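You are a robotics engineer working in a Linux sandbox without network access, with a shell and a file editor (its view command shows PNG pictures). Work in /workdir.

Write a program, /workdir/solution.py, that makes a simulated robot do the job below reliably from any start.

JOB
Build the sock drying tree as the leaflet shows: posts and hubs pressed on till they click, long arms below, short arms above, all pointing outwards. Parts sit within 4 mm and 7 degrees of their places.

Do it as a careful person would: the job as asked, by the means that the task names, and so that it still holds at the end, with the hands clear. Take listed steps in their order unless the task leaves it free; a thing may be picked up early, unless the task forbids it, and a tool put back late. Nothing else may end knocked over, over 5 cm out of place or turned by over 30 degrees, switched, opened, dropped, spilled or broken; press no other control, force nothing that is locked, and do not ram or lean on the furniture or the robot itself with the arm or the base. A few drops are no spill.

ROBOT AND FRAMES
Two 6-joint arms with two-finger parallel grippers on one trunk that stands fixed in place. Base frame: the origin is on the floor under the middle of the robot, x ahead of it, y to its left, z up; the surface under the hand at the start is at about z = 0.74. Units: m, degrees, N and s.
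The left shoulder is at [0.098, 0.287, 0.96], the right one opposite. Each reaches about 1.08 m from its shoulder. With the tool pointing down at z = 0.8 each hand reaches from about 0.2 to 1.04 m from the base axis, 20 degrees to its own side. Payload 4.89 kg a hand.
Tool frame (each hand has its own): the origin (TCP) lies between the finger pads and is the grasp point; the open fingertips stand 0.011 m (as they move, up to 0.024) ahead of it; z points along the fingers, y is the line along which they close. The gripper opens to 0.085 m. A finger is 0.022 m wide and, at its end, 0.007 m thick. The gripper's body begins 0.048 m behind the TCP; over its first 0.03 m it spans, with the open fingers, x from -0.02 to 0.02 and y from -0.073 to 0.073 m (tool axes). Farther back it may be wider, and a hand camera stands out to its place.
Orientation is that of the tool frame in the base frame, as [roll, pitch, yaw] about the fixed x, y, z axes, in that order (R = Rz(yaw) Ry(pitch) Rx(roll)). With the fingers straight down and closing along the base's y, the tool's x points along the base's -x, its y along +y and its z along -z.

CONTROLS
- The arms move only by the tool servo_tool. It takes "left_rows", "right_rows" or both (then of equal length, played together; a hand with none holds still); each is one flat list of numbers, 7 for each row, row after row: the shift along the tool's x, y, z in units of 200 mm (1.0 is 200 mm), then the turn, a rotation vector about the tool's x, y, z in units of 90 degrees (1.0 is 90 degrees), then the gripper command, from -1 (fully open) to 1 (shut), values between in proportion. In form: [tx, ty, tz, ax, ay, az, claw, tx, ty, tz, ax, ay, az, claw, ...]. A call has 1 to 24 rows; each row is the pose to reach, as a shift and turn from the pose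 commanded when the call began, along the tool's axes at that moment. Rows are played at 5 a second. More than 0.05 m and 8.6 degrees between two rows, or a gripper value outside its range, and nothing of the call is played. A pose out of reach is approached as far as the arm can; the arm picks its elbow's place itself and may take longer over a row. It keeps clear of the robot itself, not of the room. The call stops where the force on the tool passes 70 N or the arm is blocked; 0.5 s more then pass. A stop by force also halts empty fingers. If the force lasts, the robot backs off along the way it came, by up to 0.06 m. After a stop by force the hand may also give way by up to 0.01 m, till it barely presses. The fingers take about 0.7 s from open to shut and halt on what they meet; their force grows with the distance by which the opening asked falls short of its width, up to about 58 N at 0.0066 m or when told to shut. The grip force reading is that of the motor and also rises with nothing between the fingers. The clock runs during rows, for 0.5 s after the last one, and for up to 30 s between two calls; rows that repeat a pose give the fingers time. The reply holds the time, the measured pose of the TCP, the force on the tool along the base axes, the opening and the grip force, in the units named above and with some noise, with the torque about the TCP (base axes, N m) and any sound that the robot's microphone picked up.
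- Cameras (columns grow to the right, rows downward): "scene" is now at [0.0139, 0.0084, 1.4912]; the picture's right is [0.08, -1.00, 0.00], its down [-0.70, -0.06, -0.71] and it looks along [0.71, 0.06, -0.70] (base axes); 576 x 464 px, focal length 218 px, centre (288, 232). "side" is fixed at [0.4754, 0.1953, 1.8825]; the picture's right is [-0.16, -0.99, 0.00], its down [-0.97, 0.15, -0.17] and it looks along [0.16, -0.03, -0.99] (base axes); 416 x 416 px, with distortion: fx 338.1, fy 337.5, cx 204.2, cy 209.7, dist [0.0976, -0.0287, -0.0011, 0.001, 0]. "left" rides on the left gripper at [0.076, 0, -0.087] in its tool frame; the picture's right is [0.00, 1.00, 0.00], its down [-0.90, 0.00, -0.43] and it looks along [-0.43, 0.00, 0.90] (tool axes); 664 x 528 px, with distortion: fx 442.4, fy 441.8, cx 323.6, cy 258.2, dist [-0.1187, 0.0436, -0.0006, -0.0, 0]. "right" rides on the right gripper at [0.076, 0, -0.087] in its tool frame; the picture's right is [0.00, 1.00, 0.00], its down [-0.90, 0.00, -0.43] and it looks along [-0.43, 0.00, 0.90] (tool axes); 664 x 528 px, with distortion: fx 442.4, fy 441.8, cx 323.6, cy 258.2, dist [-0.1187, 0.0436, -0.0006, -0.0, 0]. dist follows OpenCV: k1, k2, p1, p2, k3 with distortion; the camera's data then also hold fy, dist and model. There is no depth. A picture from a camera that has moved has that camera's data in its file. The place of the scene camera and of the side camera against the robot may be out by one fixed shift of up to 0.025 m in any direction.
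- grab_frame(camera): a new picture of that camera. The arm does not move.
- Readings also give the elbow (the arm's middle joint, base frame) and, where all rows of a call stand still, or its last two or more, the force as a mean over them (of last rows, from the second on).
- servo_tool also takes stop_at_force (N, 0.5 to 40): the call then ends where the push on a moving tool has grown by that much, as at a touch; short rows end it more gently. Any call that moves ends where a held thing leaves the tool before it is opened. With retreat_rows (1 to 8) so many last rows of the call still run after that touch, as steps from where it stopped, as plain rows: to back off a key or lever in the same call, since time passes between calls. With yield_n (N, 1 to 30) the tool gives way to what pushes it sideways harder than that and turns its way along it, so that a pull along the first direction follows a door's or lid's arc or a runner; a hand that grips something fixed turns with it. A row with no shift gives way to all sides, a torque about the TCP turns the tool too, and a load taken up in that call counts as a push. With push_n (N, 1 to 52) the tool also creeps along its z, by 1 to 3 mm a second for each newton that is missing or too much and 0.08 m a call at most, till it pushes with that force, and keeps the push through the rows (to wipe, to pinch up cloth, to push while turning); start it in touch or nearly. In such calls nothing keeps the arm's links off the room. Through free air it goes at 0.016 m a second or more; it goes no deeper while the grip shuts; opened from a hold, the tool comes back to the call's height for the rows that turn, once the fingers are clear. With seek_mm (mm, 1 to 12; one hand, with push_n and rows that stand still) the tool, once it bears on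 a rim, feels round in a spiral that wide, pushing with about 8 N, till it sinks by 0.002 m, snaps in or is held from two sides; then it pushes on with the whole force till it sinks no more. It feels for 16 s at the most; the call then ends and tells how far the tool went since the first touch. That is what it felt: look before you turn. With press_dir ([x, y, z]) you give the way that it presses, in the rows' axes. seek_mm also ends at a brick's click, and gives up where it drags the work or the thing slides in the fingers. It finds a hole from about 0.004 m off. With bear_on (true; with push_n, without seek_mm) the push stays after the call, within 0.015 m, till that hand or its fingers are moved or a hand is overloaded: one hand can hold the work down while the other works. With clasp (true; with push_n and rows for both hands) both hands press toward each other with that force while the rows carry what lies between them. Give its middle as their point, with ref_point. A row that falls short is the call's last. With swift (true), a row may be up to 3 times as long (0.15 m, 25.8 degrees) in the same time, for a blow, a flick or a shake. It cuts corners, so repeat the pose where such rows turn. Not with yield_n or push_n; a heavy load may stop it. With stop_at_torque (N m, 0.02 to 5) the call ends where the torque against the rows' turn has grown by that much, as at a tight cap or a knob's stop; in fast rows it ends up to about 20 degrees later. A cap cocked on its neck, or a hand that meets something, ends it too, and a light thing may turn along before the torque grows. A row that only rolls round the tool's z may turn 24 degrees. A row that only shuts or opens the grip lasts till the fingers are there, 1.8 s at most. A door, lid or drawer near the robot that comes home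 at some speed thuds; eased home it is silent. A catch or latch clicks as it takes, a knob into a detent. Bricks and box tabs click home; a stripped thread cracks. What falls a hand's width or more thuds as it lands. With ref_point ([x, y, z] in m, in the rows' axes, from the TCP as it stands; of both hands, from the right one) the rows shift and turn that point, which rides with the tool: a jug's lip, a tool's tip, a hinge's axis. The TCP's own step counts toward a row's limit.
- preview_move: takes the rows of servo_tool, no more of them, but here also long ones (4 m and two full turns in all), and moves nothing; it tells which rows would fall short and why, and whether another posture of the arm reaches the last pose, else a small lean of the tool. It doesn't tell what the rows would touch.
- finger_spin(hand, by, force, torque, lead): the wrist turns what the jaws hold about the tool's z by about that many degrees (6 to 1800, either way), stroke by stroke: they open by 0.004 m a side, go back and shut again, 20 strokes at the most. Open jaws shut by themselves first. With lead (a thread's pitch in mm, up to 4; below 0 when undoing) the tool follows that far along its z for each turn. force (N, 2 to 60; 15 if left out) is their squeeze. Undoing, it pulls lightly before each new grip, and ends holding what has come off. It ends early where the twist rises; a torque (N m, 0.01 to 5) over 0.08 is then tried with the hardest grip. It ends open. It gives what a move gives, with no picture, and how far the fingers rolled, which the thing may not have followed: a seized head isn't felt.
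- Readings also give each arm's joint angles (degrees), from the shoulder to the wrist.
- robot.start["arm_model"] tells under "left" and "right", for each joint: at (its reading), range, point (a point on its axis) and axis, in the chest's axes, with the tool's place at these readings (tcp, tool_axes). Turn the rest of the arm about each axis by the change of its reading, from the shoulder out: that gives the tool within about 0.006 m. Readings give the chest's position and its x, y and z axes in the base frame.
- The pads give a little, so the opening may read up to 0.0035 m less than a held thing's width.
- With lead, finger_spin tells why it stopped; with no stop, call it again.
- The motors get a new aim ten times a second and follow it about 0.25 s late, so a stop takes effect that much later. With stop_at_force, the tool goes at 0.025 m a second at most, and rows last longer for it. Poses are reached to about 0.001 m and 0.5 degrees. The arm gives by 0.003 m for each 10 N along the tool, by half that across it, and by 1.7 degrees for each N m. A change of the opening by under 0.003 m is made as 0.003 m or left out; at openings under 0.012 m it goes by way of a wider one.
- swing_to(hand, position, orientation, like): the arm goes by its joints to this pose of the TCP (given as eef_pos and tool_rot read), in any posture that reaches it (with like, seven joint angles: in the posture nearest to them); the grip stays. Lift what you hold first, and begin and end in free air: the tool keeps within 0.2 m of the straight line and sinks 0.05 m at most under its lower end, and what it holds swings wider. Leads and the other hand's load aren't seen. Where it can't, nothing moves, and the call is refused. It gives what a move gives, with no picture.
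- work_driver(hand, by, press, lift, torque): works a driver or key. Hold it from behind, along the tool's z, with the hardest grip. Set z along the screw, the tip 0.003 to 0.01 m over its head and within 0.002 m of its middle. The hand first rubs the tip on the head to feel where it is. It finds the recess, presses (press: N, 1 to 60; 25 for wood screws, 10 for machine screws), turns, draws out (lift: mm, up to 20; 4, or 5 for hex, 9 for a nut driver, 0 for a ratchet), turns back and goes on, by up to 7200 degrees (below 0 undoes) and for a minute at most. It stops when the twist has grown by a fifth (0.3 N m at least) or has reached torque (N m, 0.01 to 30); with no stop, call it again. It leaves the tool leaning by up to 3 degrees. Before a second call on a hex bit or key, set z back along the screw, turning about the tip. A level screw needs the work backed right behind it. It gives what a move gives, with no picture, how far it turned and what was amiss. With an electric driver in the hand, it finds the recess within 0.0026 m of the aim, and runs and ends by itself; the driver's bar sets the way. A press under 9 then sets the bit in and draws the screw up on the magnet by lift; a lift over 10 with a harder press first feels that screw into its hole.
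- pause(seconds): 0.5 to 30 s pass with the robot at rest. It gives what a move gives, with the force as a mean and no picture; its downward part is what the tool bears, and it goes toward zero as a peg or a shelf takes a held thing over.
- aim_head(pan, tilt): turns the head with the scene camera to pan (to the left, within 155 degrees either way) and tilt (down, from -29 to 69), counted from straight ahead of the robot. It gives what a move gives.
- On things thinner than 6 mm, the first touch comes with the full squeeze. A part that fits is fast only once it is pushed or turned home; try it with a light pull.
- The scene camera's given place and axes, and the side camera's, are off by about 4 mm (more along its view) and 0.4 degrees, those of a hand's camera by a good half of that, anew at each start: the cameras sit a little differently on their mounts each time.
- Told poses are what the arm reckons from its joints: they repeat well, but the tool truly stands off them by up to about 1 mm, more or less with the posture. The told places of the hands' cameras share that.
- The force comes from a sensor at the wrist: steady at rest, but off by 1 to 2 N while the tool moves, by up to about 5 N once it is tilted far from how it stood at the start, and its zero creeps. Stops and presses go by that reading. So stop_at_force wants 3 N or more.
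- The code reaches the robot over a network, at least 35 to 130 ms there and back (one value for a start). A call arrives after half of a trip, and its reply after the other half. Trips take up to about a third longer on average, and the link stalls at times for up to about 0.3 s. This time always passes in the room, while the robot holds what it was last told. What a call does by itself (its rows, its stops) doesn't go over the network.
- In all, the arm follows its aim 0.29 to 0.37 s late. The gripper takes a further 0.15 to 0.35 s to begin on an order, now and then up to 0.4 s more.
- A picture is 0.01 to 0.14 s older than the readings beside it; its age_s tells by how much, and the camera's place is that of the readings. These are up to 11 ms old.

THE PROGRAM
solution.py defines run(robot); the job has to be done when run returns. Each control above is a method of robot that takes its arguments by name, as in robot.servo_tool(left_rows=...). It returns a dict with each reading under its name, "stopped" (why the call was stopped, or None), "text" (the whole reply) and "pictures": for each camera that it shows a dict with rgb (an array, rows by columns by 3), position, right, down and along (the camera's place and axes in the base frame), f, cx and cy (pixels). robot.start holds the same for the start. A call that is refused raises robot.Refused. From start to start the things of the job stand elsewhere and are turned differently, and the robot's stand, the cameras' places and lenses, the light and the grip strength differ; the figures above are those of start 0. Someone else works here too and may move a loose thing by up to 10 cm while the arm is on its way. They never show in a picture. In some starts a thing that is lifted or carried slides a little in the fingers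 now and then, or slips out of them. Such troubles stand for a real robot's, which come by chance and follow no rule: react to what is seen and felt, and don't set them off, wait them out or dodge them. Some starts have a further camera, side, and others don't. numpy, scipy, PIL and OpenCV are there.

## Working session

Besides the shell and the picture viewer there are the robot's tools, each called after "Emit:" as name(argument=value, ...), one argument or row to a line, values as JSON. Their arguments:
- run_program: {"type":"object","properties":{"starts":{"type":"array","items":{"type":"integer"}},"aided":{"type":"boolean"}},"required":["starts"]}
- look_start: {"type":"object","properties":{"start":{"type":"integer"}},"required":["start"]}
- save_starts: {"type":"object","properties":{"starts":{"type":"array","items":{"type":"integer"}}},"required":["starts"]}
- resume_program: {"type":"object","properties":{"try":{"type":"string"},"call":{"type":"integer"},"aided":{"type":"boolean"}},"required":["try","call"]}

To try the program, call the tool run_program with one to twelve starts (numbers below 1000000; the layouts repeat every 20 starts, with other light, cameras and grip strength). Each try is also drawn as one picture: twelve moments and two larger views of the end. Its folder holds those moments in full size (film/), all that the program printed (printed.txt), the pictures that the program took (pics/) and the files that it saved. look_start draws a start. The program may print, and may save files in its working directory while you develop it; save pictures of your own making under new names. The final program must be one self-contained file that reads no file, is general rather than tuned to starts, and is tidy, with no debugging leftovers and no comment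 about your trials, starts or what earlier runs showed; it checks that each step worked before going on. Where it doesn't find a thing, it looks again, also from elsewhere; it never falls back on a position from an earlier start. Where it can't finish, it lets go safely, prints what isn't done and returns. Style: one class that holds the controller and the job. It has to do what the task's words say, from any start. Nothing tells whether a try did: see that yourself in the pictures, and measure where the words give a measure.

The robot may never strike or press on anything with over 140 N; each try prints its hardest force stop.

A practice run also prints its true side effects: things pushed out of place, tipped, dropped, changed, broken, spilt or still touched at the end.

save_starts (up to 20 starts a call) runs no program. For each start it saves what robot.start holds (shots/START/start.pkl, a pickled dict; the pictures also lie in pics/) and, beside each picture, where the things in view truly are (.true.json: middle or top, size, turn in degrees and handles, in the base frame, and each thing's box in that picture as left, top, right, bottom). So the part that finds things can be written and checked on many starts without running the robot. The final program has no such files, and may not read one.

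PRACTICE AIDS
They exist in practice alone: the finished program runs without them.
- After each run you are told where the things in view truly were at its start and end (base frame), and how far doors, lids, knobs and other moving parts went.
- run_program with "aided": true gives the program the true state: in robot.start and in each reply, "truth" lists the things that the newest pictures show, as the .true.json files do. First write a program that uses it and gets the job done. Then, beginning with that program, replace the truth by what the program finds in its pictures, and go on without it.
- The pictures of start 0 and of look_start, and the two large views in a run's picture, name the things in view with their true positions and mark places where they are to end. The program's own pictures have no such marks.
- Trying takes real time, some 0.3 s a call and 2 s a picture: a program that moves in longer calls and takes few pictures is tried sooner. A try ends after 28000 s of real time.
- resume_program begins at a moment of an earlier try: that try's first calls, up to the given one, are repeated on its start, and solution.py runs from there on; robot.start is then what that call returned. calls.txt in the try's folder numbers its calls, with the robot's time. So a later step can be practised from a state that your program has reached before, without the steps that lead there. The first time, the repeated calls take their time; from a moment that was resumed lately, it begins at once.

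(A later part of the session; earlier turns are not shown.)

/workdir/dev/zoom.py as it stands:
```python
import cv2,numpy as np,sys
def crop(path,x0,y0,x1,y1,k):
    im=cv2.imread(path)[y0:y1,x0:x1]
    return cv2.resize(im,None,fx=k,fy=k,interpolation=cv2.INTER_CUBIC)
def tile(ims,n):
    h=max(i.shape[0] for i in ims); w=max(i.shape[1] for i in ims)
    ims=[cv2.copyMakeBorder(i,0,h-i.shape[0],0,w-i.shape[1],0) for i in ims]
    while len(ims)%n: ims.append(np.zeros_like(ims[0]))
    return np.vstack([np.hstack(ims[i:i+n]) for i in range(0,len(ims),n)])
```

View /workdir/view/a.png

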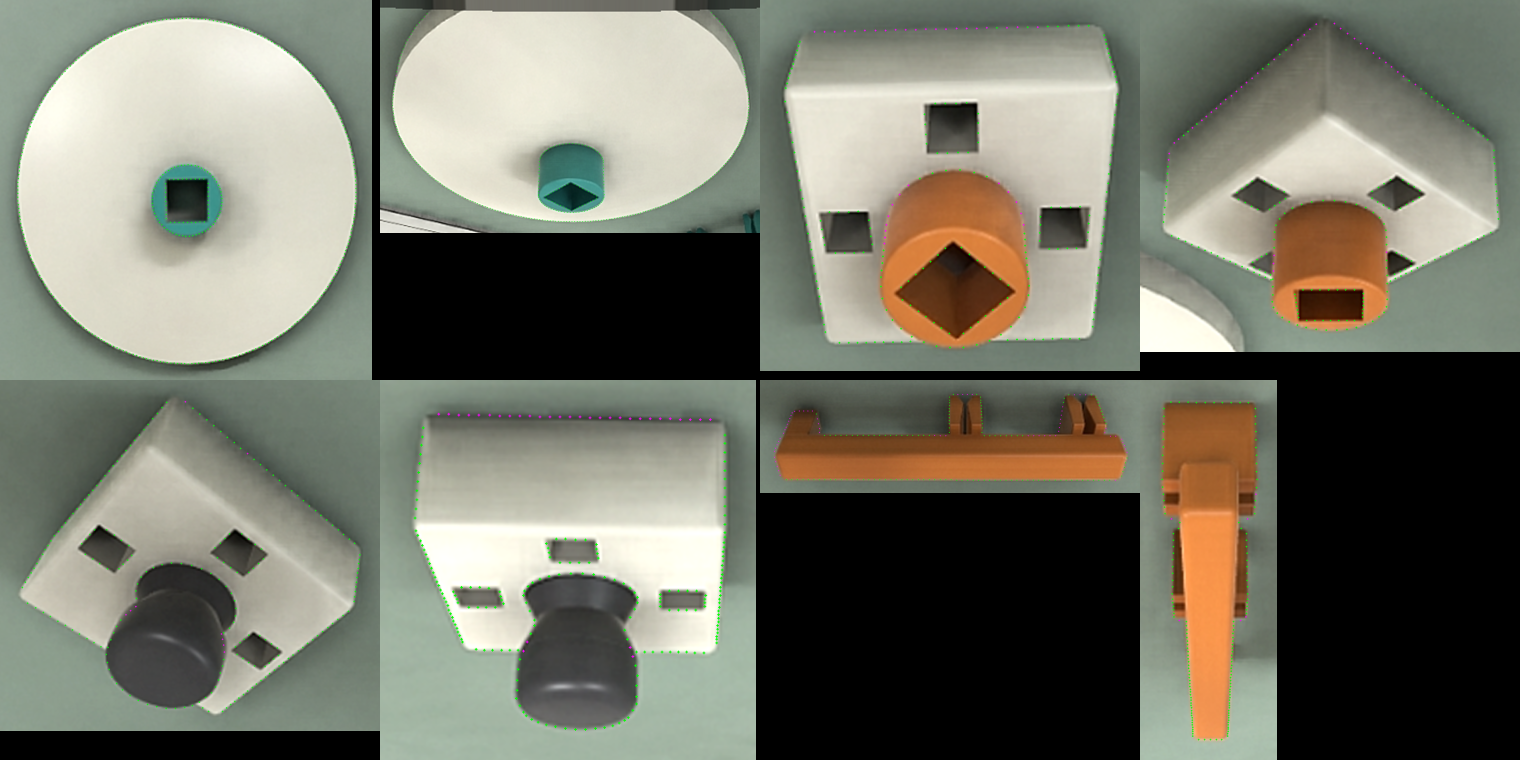

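View /workdir/view/b.png

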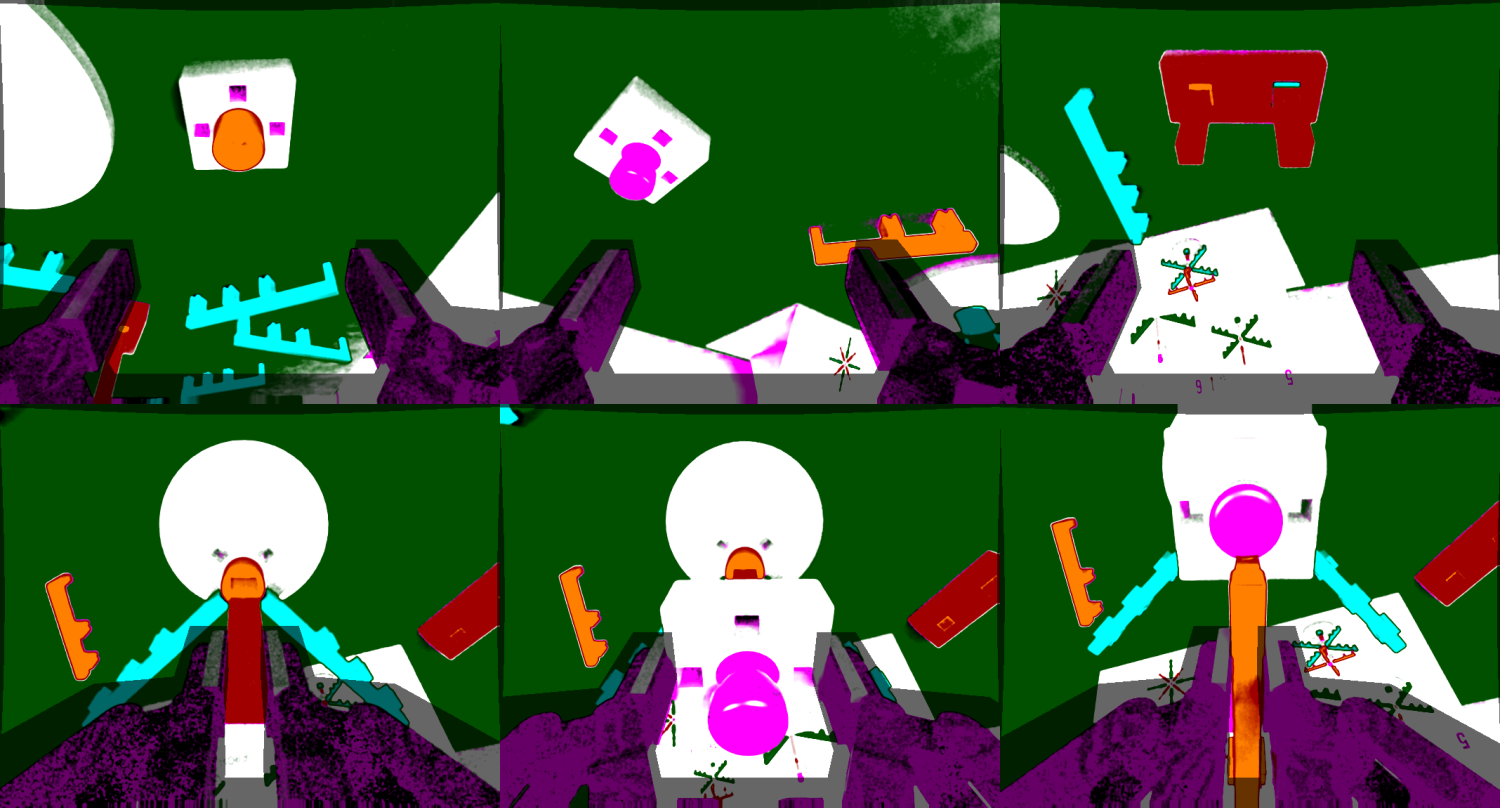

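```bash
cd /workdir; ls; ls dev dev/src runs; cat dev/src/p1_shapes.py
```

```text
dev
pics
runs
shots
solution.py
start0
view
dev:
base.py
c1.py
common.py
e1.py
e2.py
e3.py
e4.py
e5.py
layouts.txt
m1.py
m2.py
m3.py
m4.py
meas.py
src
t1.py
vt.py
zoom.py

dev/src:
p1_shapes.py
p2_vision.py

runs:
002_start1
003_start2
004_start3
005_start3
006_start13
"""Builds the sock drying tree of the leaflet with a two-armed robot.

Order of work: foot, thick post, middle hub, four long arms, thin post, knob hub, four short arms.
Every part has a shape made of convex solids.  The hand cameras find the parts by fitting these
shapes to their pictures, and the same shapes keep the hands' routes clear.  Poses are 4 x 4
matrices in the base frame, lengths are metres and angles degrees unless a name says otherwise.
"""
from functools import lru_cache
from itertools import product
from types import SimpleNamespace as Record

import cv2
import numpy as np
from scipy import ndimage
from scipy.optimize import least_squares
from scipy.spatial import ConvexHull
from scipy.spatial.transform import Rotation

MM = 0.001
TABLE = 0.74
HANDS = ("left", "right")
FULL_OPENING = 0.085


# ---------------------------------------------------------------------------------------------
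# Poses
# ---------------------------------------------------------------------------------------------

def frame(x=0.0, y=0.0, z=0.0, roll=0.0, pitch=0.0, yaw=0.0):
    pose = np.eye(4)
    pose[:3, :3] = Rotation.from_euler("xyz", [roll, pitch, yaw], degrees=True).as_matrix()
    pose[:3, 3] = x, y, z
    return pose


def twist(values):
    """The pose given by a shift and a rotation vector in radians."""
    pose = np.eye(4)
    pose[:3, :3] = cv2.Rodrigues(np.array(values[3:], float))[0]
    pose[:3, 3] = values[:3]
    return pose


def inverse(pose):
    return np.linalg.inv(pose)


def apply(pose, points):
    return np.asarray(points) @ pose[:3, :3].T + pose[:3, 3]


def shifted(pose, x=0.0, y=0.0, z=0.0):
    """The pose moved along the base axes."""
    result = pose.copy()
    result[:3, 3] += x, y, z
    return result


def unit(vectors):
    return vectors / np.maximum(np.linalg.norm(vectors, axis=-1, keepdims=True), 1e-12)


def yaw_of(pose):
    return np.degrees(np.arctan2(pose[1, 0], pose[0, 0]))


def distance(a, b):
    return np.linalg.norm(a[:3, 3] - b[:3, 3])


def angle(a, b):
    cosine = (np.trace(a[:3, :3].T @ b[:3, :3]) - 1) / 2
    return np.degrees(np.arccos(np.clip(cosine, -1, 1)))


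DOWN = frame(pitch=180)


# ---------------------------------------------------------------------------------------------
# Shapes (drawn in millimetres)
# ---------------------------------------------------------------------------------------------

def edge_samples(start, end, normal_a, normal_b):
    """Points along an edge: place, direction and the normals of the faces that meet there."""
    count = max(1, round(np.linalg.norm(end - start) / (2 * MM)))
    places = start + np.outer((np.arange(count) + 0.5) / count, end - start)
    return np.stack(np.broadcast_arrays(places, unit(end - start), normal_a, normal_b), axis=1)


def solid(paint, corners, rounding=0.0, holes=(), is_round=False):
    """A convex body with rounded edges; holes are squares (x, y, half width, yaw) in its top."""
    corners = np.array(corners, float) * MM
    middle, half = (corners.max(0) + corners.min(0)) / 2, np.ptp(corners, axis=0) / 2
    core = middle + (corners - middle) * (1 - rounding * MM / half)
    hull = ConvexHull(core)
    normals = hull.equations[:, :3]
    edges = [edge_samples(*core[np.delete(hull.simplices[i], k)], normals[i], normals[j])
             for i, neighbours in enumerate(hull.neighbors) for k, j in enumerate(neighbours)
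             if j > i and normals[i] @ normals[j] < 0.99999]
    rims = [np.zeros((0, 4, 3))]
    for (x, y, size, yaw), side in product(holes, range(0, 360, 90)):
        place = frame(x * MM, y * MM, corners[:, 2].max(), yaw=yaw + side)
        ends = apply(place, np.array([[size, 1 - size, 0], [size, size - 1, 0]]) * MM)
        rims.append(edge_samples(*ends, place[:3, 2], -place[:3, 0]))
    planes = np.unique(hull.equations.round(7), axis=0) - [0, 0, 0, rounding * MM]
    return Record(paint=paint, pose=np.eye(4), corners=corners, middle=middle, half=half,
                  is_round=is_round, rounding=rounding * MM, planes=planes,
                  edges=np.concatenate(edges), rims=np.concatenate(rims))


def box(paint, xs, ys, zs, rounding=0.0, holes=()):
    return solid(paint, list(product(xs, ys, zs)), rounding, holes)


def square(paint, profile):
    """A body of square section; the profile lists (half width, height)."""
    return solid(paint, [(x, y, z) for size, z in profile for x in (-size, size) for y in (-size, size)])


def turned(paint, profile, rounding=0.0, holes=(), sides=32):
    """A round body; the profile lists (radius, height)."""
    angles = np.arange(sides) * 2 * np.pi / sides
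    spread = 1 + (np.pi / sides) ** 2 / 3
    corners = [(r * spread * np.cos(a), r * spread * np.sin(a), z) for r, z in profile for a in angles]
    return solid(paint, corners, rounding, holes, is_round=True)


def placed(shape, pose):
    return [Record(**{**vars(body), "pose": pose @ body.pose}) for body in shape]


def arm_shape(paint, length, clips):
    """The origin is on the peg's axis, level with the ends of the clips; x points outwards."""
    return ([box(paint, (-4.5, length), (-6, 6), (22, 34), 1.0),
             square(paint, [(3.5, 2), (4.5, 4), (4.5, 22)])]
            + [box(paint, (length - 18 - 45 * k, length - 6 - 45 * k), (-10, 10), (0, 22), 0.5)
               for k in range(clips)])


def post_shape(band, half):
    return [square("wood", [(half, 30), (half, 96), (half - 1.5, 100)]),
            square(band, [(half - 1.5, 0), (half, 4), (half, 30)])]


HOLE_RADIUS = 21.5
HUB_BODY = box("white", (-29.5, 29.5), (-29.5, 29.5), (0, 26), 2.0,
               [(x * HOLE_RADIUS, y * HOLE_RADIUS, 4.75, 0) for x, y in ((1, 0), (0, 1), (-1, 0), (0, -1))])
SHAPES = {
    "foot": [turned("white", [(86, 0), (86, 12), (16, 22)], sides=48),
             turned("teal", [(16.2, 22), (16.2, 42)], 0.5, [(0, 0, 9.8, 0)])],
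    "thick post": post_shape("teal", 9.5),
    "middle hub": [HUB_BODY, turned("orange", [(13.5, 26), (13.5, 46)], 0.5, [(0, 0, 7.8, 45)])],
    "long arm": arm_shape("teal", 170, 3),
    "thin post": post_shape("orange", 7.5),
    "knob hub": [HUB_BODY, turned("black", [(9, 32), (12.2, 42), (12.2, 49), (11, 51.3), (9, 52)]),
                 turned("black", [(12, 26), (9, 32)])],
    "short arm": arm_shape("orange", 120, 2),
    "holder": [box("wood", (-60, 60), (-25, 25), (0, 24), 1.5)],
}
IN_HOLDER = {"thick post": frame(-32 * MM), "thin post": frame(32 * MM)}
SHAPES["full holder"] = SHAPES["holder"] + [body for kind, pose in IN_HOLDER.items()
                                            for body in placed(SHAPES[kind], pose)]


def gripper_shape(opening):
    """The fingers and the palm as the hand's camera sees them, in the tool frame."""
    gap, tip = opening / 2 / MM, fingertip(opening) / MM
    knuckle = [(gap - 1, tip - 39), (gap + 34, tip - 44), (76, -65), (70, -85), (6, -85), (6, -70)]
    shape = [box("black", (-20, 20), (-42, 42), (-90, -48))]
    for side in (-1, 1):
        shape.append(box("black", (-11.5, 11.5), (side * (gap - 0.3), side * (gap + 15)), (tip - 42, tip + 1)))
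        shape.append(solid("black", [(x, side * y, z) for x in (-19, 19) for y, z in knuckle]))
    return shape


def fingertip(opening):
    """How far the fingertips stand ahead of the TCP; they swing on links 57 mm long."""
    return np.sqrt(0.057 ** 2 - (opening / 2 - 0.006) ** 2) - 0.033
```

```bash
cd /workdir; cat dev/src/p2_vision.py; cat dev/vt.py; cat dev/t1.py; cat dev/common.py; cat dev/base.py
```

```text
# ---------------------------------------------------------------------------------------------
# Pictures
# ---------------------------------------------------------------------------------------------

PAINTS = ("teal", "orange", "wood", "white", "black")


def ramp(values, low, high):
    return np.clip((values - low) / (high - low), 0, 1)


def paint_maps(rgb, table_colour):
    """How much each pixel looks like each paint, judged against the colour of the table top."""
    logs = np.log(cv2.GaussianBlur(rgb, (0, 0), 1.0) + 4)
    relative = logs - np.log(table_colour + 4).astype(np.float32)
    red, blue = relative[..., 0] - relative[..., 1], relative[..., 2] - relative[..., 1]
    light, warm = relative.mean(axis=2), red - blue
    maps = {"teal": ramp(-red, 0.15, 0.45), "orange": ramp(warm, 0.75, 0.95)}
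    maps["wood"] = ramp(warm, 0.25, 0.45) - maps["orange"]
    neutral = (1 - ramp(warm, 0.25, 0.45)) * ramp(red + blue / 2 + 0.2 * np.maximum(light, 0), 0.05, 0.12)
    maps["white"] = neutral * ramp(light, -0.55, -0.3)
    maps["black"] = neutral - maps["white"]
    maps["table"] = np.clip(1 - sum(maps.values()), 0, 1) * ramp(light, -1.0, -0.6)
    return maps


@lru_cache(maxsize=4)
def lens_maps(width, height, fx, fy, cx, cy, distortion, border):
    real = np.array([[fx, 0, cx], [0, fy, cy], [0, 0, 1]])
    ideal = np.array([[fx, 0, cx + border], [0, fx, cy + border], [0, 0, 1]])
    size = (width + 2 * border, height + 2 * border)
    columns, rows = cv2.initUndistortRectifyMap(real, np.array(distortion), None, ideal, size, cv2.CV_32FC1)
    return columns, rows, (columns > 1) & (columns < width - 2) & (rows > 1) & (rows < height - 2)


def pinhole_view(picture, border=24):
    """The picture freed of distortion; told is the camera's pose as the robot gives it."""
    height, width = picture["rgb"].shape[:2]
    columns, rows, usable = lens_maps(width, height, picture["f"], picture.get("fy", picture["f"]), picture["cx"],
                                      picture["cy"], tuple(picture.get("dist", np.zeros(5))), border)
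    rgb = cv2.remap(picture["rgb"], columns, rows, cv2.INTER_CUBIC, borderMode=cv2.BORDER_REPLICATE)
    told = frame(*picture["position"])
    told[:3, :3] = Rotation.from_matrix(np.array([picture[k] for k in ("right", "down", "along")]).T).as_matrix()
    return Record(rgb=rgb.astype(np.float32), usable=usable.copy(), told=told, pose=told, f=picture["f"],
                  centre=np.array([picture["cx"], picture["cy"]]) + border)


def project(view, points, pose=None):
    pose = view.pose if pose is None else pose
    local = (np.asarray(points) - pose[:3, 3]) @ pose[:3, :3]
    return view.centre + view.f * local[..., :2] / np.maximum(local[..., 2:], 0.005)


def on_level(view, pixels, height):
    """Where the pixels' rays meet the level plane at that height."""
    pixels = np.asarray(pixels, float)
    rays = np.concatenate([(pixels - view.centre) / view.f, np.ones_like(pixels[..., :1])], -1) @ view.pose[:3, :3].T
    return view.pose[:3, 3] + rays * (height - view.pose[2, 3]) / np.minimum(rays[..., 2:], -0.01)


def sample(image, pixels):
    pixels = np.ascontiguousarray(pixels, np.float32)
    return cv2.remap(np.asarray(image, np.float32), pixels, None, cv2.INTER_LINEAR)


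def far_to_near(shape, eye):
    return sorted(shape, key=lambda body: -np.linalg.norm(apply(body.pose, body.middle) - eye))


def fill(image, pixels, value):
    outline = np.clip(pixels * 16, -2e5, 2e5).round().astype(np.int32)
    cv2.fillConvexPoly(image, cv2.convexHull(outline), value, shift=4)


def render(view, shape):
    """A picture of the shape that holds each paint's number plus one, and zero elsewhere."""
    image = np.zeros(view.usable.shape, np.uint8)
    for body in far_to_near(shape, view.pose[:3, 3]):
        corners = apply(body.pose, body.corners)
        if ((corners - view.pose[:3, 3]) @ view.pose[:3, 2]).min() > 0.005:
            fill(image, project(view, corners), PAINTS.index(body.paint) + 1)
    return image


def crossing(body, eye, points):
    """Where the rays from the eye enter the body, as a share of the way to the points."""
    back = inverse(body.pose)
    start = apply(back, eye)
    outside = body.planes[:, :3] @ start + body.planes[:, 3]
    rate = (apply(back, points) - start) @ body.planes[:, :3].T
    share = -outside / np.where(np.abs(rate) < 1e-12, 1e-12, rate)
    enter = np.where(rate < 0, share, 0).max(axis=1)
    leave = np.where(rate >= 0, share, np.inf).min(axis=1)
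    return np.where(enter < leave, enter, np.inf)


def visible_edges(view, shape, others):
    """Points on the shape's outlines and hole rims that the camera can see."""
    eye = view.pose[:3, 3]
    pieces = []
    for number, body in enumerate(shape):
        local_eye = apply(inverse(body.pose), eye)
        for is_rim, samples in enumerate((body.edges, body.rims)):
            place, along, normal_a, normal_b = samples.transpose(1, 0, 2)
            sight = local_eye - place
            facing_a, facing_b = (normal_a * sight).sum(1) > 0, (normal_b * sight).sum(1) > 0
            outward = unit(np.cross(along, sight))
            outward *= np.sign((outward * (normal_b if is_rim else normal_a + normal_b)).sum(1))[:, None]
            shown = (facing_a if is_rim else facing_a != facing_b) & (np.abs((unit(sight) * along).sum(1)) < 0.985)
            place = apply(body.pose, place + outward * body.rounding * (not is_rim))
            labels = np.tile([number, PAINTS.index(body.paint), is_rim], (len(place), 1))
            pieces.append(np.hstack([place, outward @ body.pose[:3, :3].T, along @ body.pose[:3, :3].T, labels])[shown])
    rows = np.concatenate(pieces)
    rows = rows[sample(view.clear, project(view, rows[None, :, :3]))[0] > 0.99] if len(rows) else rows
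    place, outward, along = rows[:, :3], rows[:, 3:6], rows[:, 6:9]
    owner, paint, is_rim = rows[:, 9:].astype(int).T
    shown = np.ones(len(rows), bool)
    for number, body in enumerate(shape + others if len(rows) else []):
        for side in (-1, 1):
            entry = crossing(body, eye, place + side * outward * 0.7 * MM)
            shown &= (owner == number) | (entry > 0.99)
        if body.paint != "white" or number < len(shape) and body.pose is shape[0].pose:
            shown &= (owner == number) | (is_rim == 1) | (paint != PAINTS.index(body.paint)) | np.isinf(entry)
    return Record(place=place[shown], outward=outward[shown], along=along[shown],
                  paint=paint[shown], is_rim=is_rim[shown] == 1)


def match_edges(view, edges, reach):
    """Looks across each edge point, up to reach pixels each way, for the edge in the picture."""
    pixels = project(view, edges.place)
    along = unit(project(view, edges.place + 0.1 * MM * edges.along) - pixels)
    across = along[:, ::-1] * [1, -1]
    across *= np.sign(((project(view, edges.place + 0.1 * MM * edges.outward) - pixels) * across).sum(1))[:, None]
    steps = np.arange(-2 * round(reach) - 2, 2 * round(reach) + 3) / 2

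    def profile(image, offset):
        line = pixels[:, None] + (steps + offset)[None, :, None] * across[:, None]
        return sum(sample(image, line + k * along[:, None]) for k in (-1, 0, 1)) / 3

    change = profile(view.rgb, 0.75) - profile(view.rgb, -0.75)
    strength = np.linalg.norm(change, axis=2)
    weight = np.zeros_like(strength)
    for number in np.unique(edges.paint):
        inside, outside = (profile(view.paints[PAINTS[number]], offset) for offset in (-2, 2))
        contrast = 1 - outside * (0.4 if PAINTS[number] in ("white", "wood") else 0.9)
        contrast = np.where(edges.is_rim[:, None], np.where(change.sum(2) < 0, 1, 0.3), contrast)
        weight = np.where((edges.paint == number)[:, None], (0.05 + inside) * contrast, weight)
    peak = np.zeros(strength.shape, bool)
    peak[:, 1:-1] = (strength[:, 1:-1] >= strength[:, :-2]) & (strength[:, 1:-1] > strength[:, 2:])
    score = peak * np.sqrt(np.maximum(strength - 5, 0)) * weight
    best = np.clip((score * np.exp(-0.5 * (steps / reach) ** 2)).argmax(axis=1), 1, len(steps) - 2)
    before, at, after = (strength[np.arange(len(best)), best + k] for k in (-1, 0, 1))
    offset = steps[best] + 0.25 * np.clip((before - after) / np.minimum(before - 2 * at + after, -1e-6), -1, 1)
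    return Record(pixels=pixels + offset[:, None] * across, across=across, offset=offset,
                  weight=ramp(score[np.arange(len(best)), best], 0.5, 4.0))


def fit(views, shape, guess, spread, others=(), reaches=(8, 5, 3, 2), pivot=np.eye(4), mount_spread=()):
    """Fits the shape's pose to the edges in the views.

    spread says how far the guess may be off: in mm along and degrees about the axes of the pivot,
    a frame in the shape.  With mount_spread the camera's seat on the hand is fitted as well.
    Gives the pose, that seat, and the share of the expected edges that were found in place.
    """
    scale = np.array([*spread, *mount_spread]) * np.tile([MM] * 3 + [np.pi / 180] * 3, 1 + bool(mount_spread))
    values, base, back = np.zeros(len(scale)), guess @ pivot, inverse(pivot)
    cameras, found = [view.pose for view in views], np.zeros(0)

    def poses(values):
        moves = values * scale
        return base @ twist(moves[:6]) @ back, twist(moves[6:]) if mount_spread else np.eye(4)

    def misfit(values):
        pose, seat = poses(values)
        return np.concatenate([((project(view, apply(pose, points), camera @ seat) - match.pixels)
                                * match.across).sum(1) for view, camera, points, match in matches])

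    for reach in reaches:
        pose, seat = poses(values)
        matches = []
        for view, camera in zip(views, cameras):
            view = Record(**{**vars(view), "pose": camera @ seat})
            edges = visible_edges(view, placed(shape, pose), list(others))
            if len(edges.place):
                matches.append((view, camera, apply(inverse(pose), edges.place), match_edges(view, edges, reach)))
        if not matches:
            break
        weight = np.concatenate([match.weight for *_, match in matches])
        for _ in range(5):
            error = misfit(values)
            slope = np.stack([misfit(values + step) - error for step in 0.01 * np.eye(len(values))], 1) / 0.01
            trust = weight / (1 + (error / (0.25 * reach)) ** 2)
            values = values - np.linalg.solve(slope.T @ (trust[:, None] * slope) + np.eye(len(values)),
                                              slope.T @ (trust * error) + values)
        found = (np.abs(misfit(values)) < 1.0) & (weight > 0.2)
    pose, seat = poses(values)
    return Record(pose=pose, seat=seat, found=found.sum() / max(len(found), 20), strain=np.abs(values).max())


def agreement(view, shape, others=()):
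    """Gives how well the picture's paints fill the shape and end at it, and how much of it is in sight."""
    labels = render(view, shape)
    if not labels.any():
        return 0.0, 0.0
    open_to_view = view.usable & (render(view, others) == 0)
    around = (cv2.dilate(labels, np.ones((9, 9))) > 0) & (cv2.dilate(labels, np.ones((3, 3))) == 0) & open_to_view
    scores, weights = [], []
    for number in np.unique(labels)[1:]:
        area, paint = (labels == number) & open_to_view, view.paints[PAINTS[number - 1]]
        if area.any():
            scores.append(paint[area].mean() - (paint[around].mean() if around.any() else 0))
            weights.append(np.sqrt(area.sum()))
    corners = project(view, np.concatenate([apply(body.pose, body.corners) for body in shape]))
    framed = (sample(view.framed, corners[None]) > 0.5).mean()
    in_sight = framed * open_to_view[labels > 0].mean()
    return (np.average(scores, weights=weights) if scores else 0.0), in_sight

import sys,pickle,time; sys.path.insert(0,'/workdir/dev')
for f in ('p1_shapes','p2_vision'): exec(open(f'/workdir/dev/src/{f}.py').read())
from zoom import tile
np.set_printoptions(precision=4,suppress=True,linewidth=200)
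MOUNT=frame(0.0758,0,-0.0872); MOUNT[:3,:3]=Rotation.from_matrix(np.array([[0,1,0],[-.9028,0,-.43],[-.43,0,.9028]]).T).as_matrix()
def mk(p,opening=0.085,seat=np.eye(4),tab=None):
    if isinstance(p,str): p=list(pickle.load(open(p+'.pkl','rb'))['pictures'].values())[0]
    v=pinhole_view(p); v.pose=v.told@seat; v.tool=v.told@inverse(MOUNT); v.framed=v.usable.copy()
    v.usable&=render(v,placed(gripper_shape(opening),v.tool))==0
    v.clear=cv2.erode(v.usable.astype(np.uint8),np.ones((5,5))).astype(np.float32)
    px=v.rgb[v.usable][::7]; l=np.log(px+4); g=l[:,1]-(l[:,0]+l[:,2])/2
    sel=(g>0.07)&(g<0.22)&(px[:,1]>60)
    v.paints=paint_maps(v.rgb,np.median(px[sel],0) if tab is None else tab); return v
def over(v,shape,others=(),k=3,crop=True):
    e=visible_edges(v,shape,list(others)); im=cv2.resize(np.clip(v.rgb[:,:,::-1]*(0.5+0.5*v.usable[...,None])*1.2,0,255).astype(np.uint8),None,fx=k,fy=k,interpolation=cv2.INTER_CUBIC)
    if not len(e.place): return im
    m=match_edges(v,e,2); uv=project(v,e.place)
    for u,o,w in zip(uv,m.offset,m.weight): cv2.circle(im,tuple(np.round((u+.5)*k-.5).astype(int)),1,(0,255,0) if abs(o)<1 and w>.2 else (255,0,255),-1)
    lo=np.clip((uv.min(0)-12)*k,0,None).astype(int); hi=((uv.max(0)+12)*k).astype(int)
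    return im[lo[1]:hi[1],lo[0]:hi[0]] if crop else im
def fitto(im,w,h):
    k=min(w/im.shape[1],h/im.shape[0]); return cv2.resize(im,None,fx=k,fy=k,interpolation=cv2.INTER_AREA)
def ps(p): return np.r_[p[:3,3]*1000,Rotation.from_matrix(p[:3,:3]).as_euler('xyz',degrees=True)].round(2)
def pm(v):
    col=dict(teal=(255,255,0),orange=(0,128,255),wood=(0,0,160),white=(255,255,255),black=(255,0,255),table=(0,80,0))
    return (sum(v.paints[k][...,None]*np.array(c) for k,c in col.items())*(0.4+0.6*v.usable[...,None])).clip(0,255).astype(np.uint8)
exec(open('/workdir/dev/vt.py').read())
d='runs/003_start2/'
V=[mk(d+f'foot_{k}') for k in range(4)]
t=time.time(); r=fit(V,SHAPES['foot'],frame(.726,-.083,.74,yaw=-14),(5,5,.1,.01,.01,5),mount_spread=(2,2,2,.3,.3,.3),reaches=(8,5,3,2,2)); print(time.time()-t,ps(r.pose),ps(r.seat),r.found)
seat=r.seat; ims=[]
for name,kind,g,ks in (('foot','foot',r.pose,range(4)),('mid','middle hub',frame(.561,-.078,.74,yaw=1),range(4)),('knob','knob hub',frame(.765,-.471,.74,yaw=-96),(1,2,3)),('short','short arm',frame(.715,-.272,.74,yaw=140)@frame(-.05775),range(4))):
    for k in ks:
        v=mk(d+f'{name}_{k}',seat=seat); t=time.time(); q=fit([v],SHAPES[kind],g,(5,5,.1,.01,.01,5)); print(name,k,round(time.time()-t,2),ps(q.pose),round(q.found,2),np.round(agreement(v,placed(SHAPES[kind],q.pose)),2))
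        if k in(1,3): ims.append(fitto(over(v,placed(SHAPES[kind],q.pose)),380,380))
cv2.imwrite('view/a.png',tile(ims,4))
cv2.imwrite('view/b.png',tile([fitto(pm(mk(*a)),500,500) for a in ((d+'mid_2',),(d+'knob_1',),(d+'post_1',),('runs/005_start3/p_above',.015),('runs/005_start3/h_above',.059),('runs/005_start3/a3_above',.012))],3))
import pickle, json, numpy as np, cv2, glob
def load(s):
    return pickle.load(open(f'/workdir/shots/{s}/start.pkl','rb'))
def truth(s):
    out={}
    L=[]
    for f in glob.glob(f'/workdir/shots/{s}/pics/*.true.json'):
        for t in json.load(open(f))['things']:
            k=(t['name'],tuple(t['centre']))
            if k not in out: out[k]=t
    return list(out.values())
import numpy as np, cv2, os, pickle, time
from scipy.spatial.transform import Rotation as Rot
def rpy(r): return Rot.from_euler('xyz', r, degrees=True).as_matrix()
def Rz(d): return Rot.from_euler('z', d, degrees=True).as_matrix()
def Ry(d): return Rot.from_euler('y', d, degrees=True).as_matrix()
def Rx(d): return Rot.from_euler('x', d, degrees=True).as_matrix()
DOWN=np.diag([-1.,1,-1])
CAM=np.array([0.076,0,-0.087])
class B:
    def __init__(s, robot):
        s.r=robot; s.last=robot.start
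        s.p={h:np.array(robot.start[h+'_eef_pos']) for h in('left','right')}
        s.R={h:rpy(robot.start[h+'_tool_rot']) for h in('left','right')}
        s.g={h:float(np.clip(1-2*robot.start[h+'_width']/0.085,-1,1)) for h in('left','right')}
        s.n=0
    def sync(s,h):
        s.p[h]=np.array(s.last[h+'_eef_pos']); s.R[h]=rpy(s.last[h+'_tool_rot'])
    def move(s,h,p=None,R=None,g=None,step=0.045,astep=8,hold=0,**kw):
        p=s.p[h] if p is None else np.array(p,float); R=s.R[h] if R is None else R
        if g is not None: s.g[h]=g
        while True:
            d=s.R[h].T@(p-s.p[h]); w=Rot.from_matrix(s.R[h].T@R).as_rotvec()
            n=max(1,int(np.ceil(np.linalg.norm(d)/step)),int(np.ceil(np.degrees(np.linalg.norm(w))/astep)))
            m=min(n,24-hold); rows=[]
            for i in list(range(1,m+1))+[m]*hold:
                rows+=list(d*i/n/0.2)+list(w*i/n/(np.pi/2))+[s.g[h]]
            s.last=s.r.servo_tool(**{h+'_rows':[float(x) for x in rows]},**kw)
            s.p[h]=s.p[h]+s.R[h]@d*m/n; s.R[h]=s.R[h]@Rot.from_rotvec(w*m/n).as_matrix()
            if s.last['stopped']:
                print('STOP',s.last['stopped']); s.sync(h); break
            if m==n: break
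        return s.last
    def shot(s,h,name):
        r=s.r.grab_frame(camera=h); p=r['pictures'][h]
        cv2.imwrite(name+'.png',p['rgb'][:,:,::-1]); pickle.dump(r,open(name+'.pkl','wb'))
        return p
    def look(s,h,target,dist,R,up=0.25):
        al=np.array([-0.43,0,0.903]); dn=np.array([-0.903,0,-0.43])
        v=al-up*dn; v/=np.linalg.norm(v)
        c=np.array(target)-R@v*dist
        return s.move(h,c-R@CAM,R)
```

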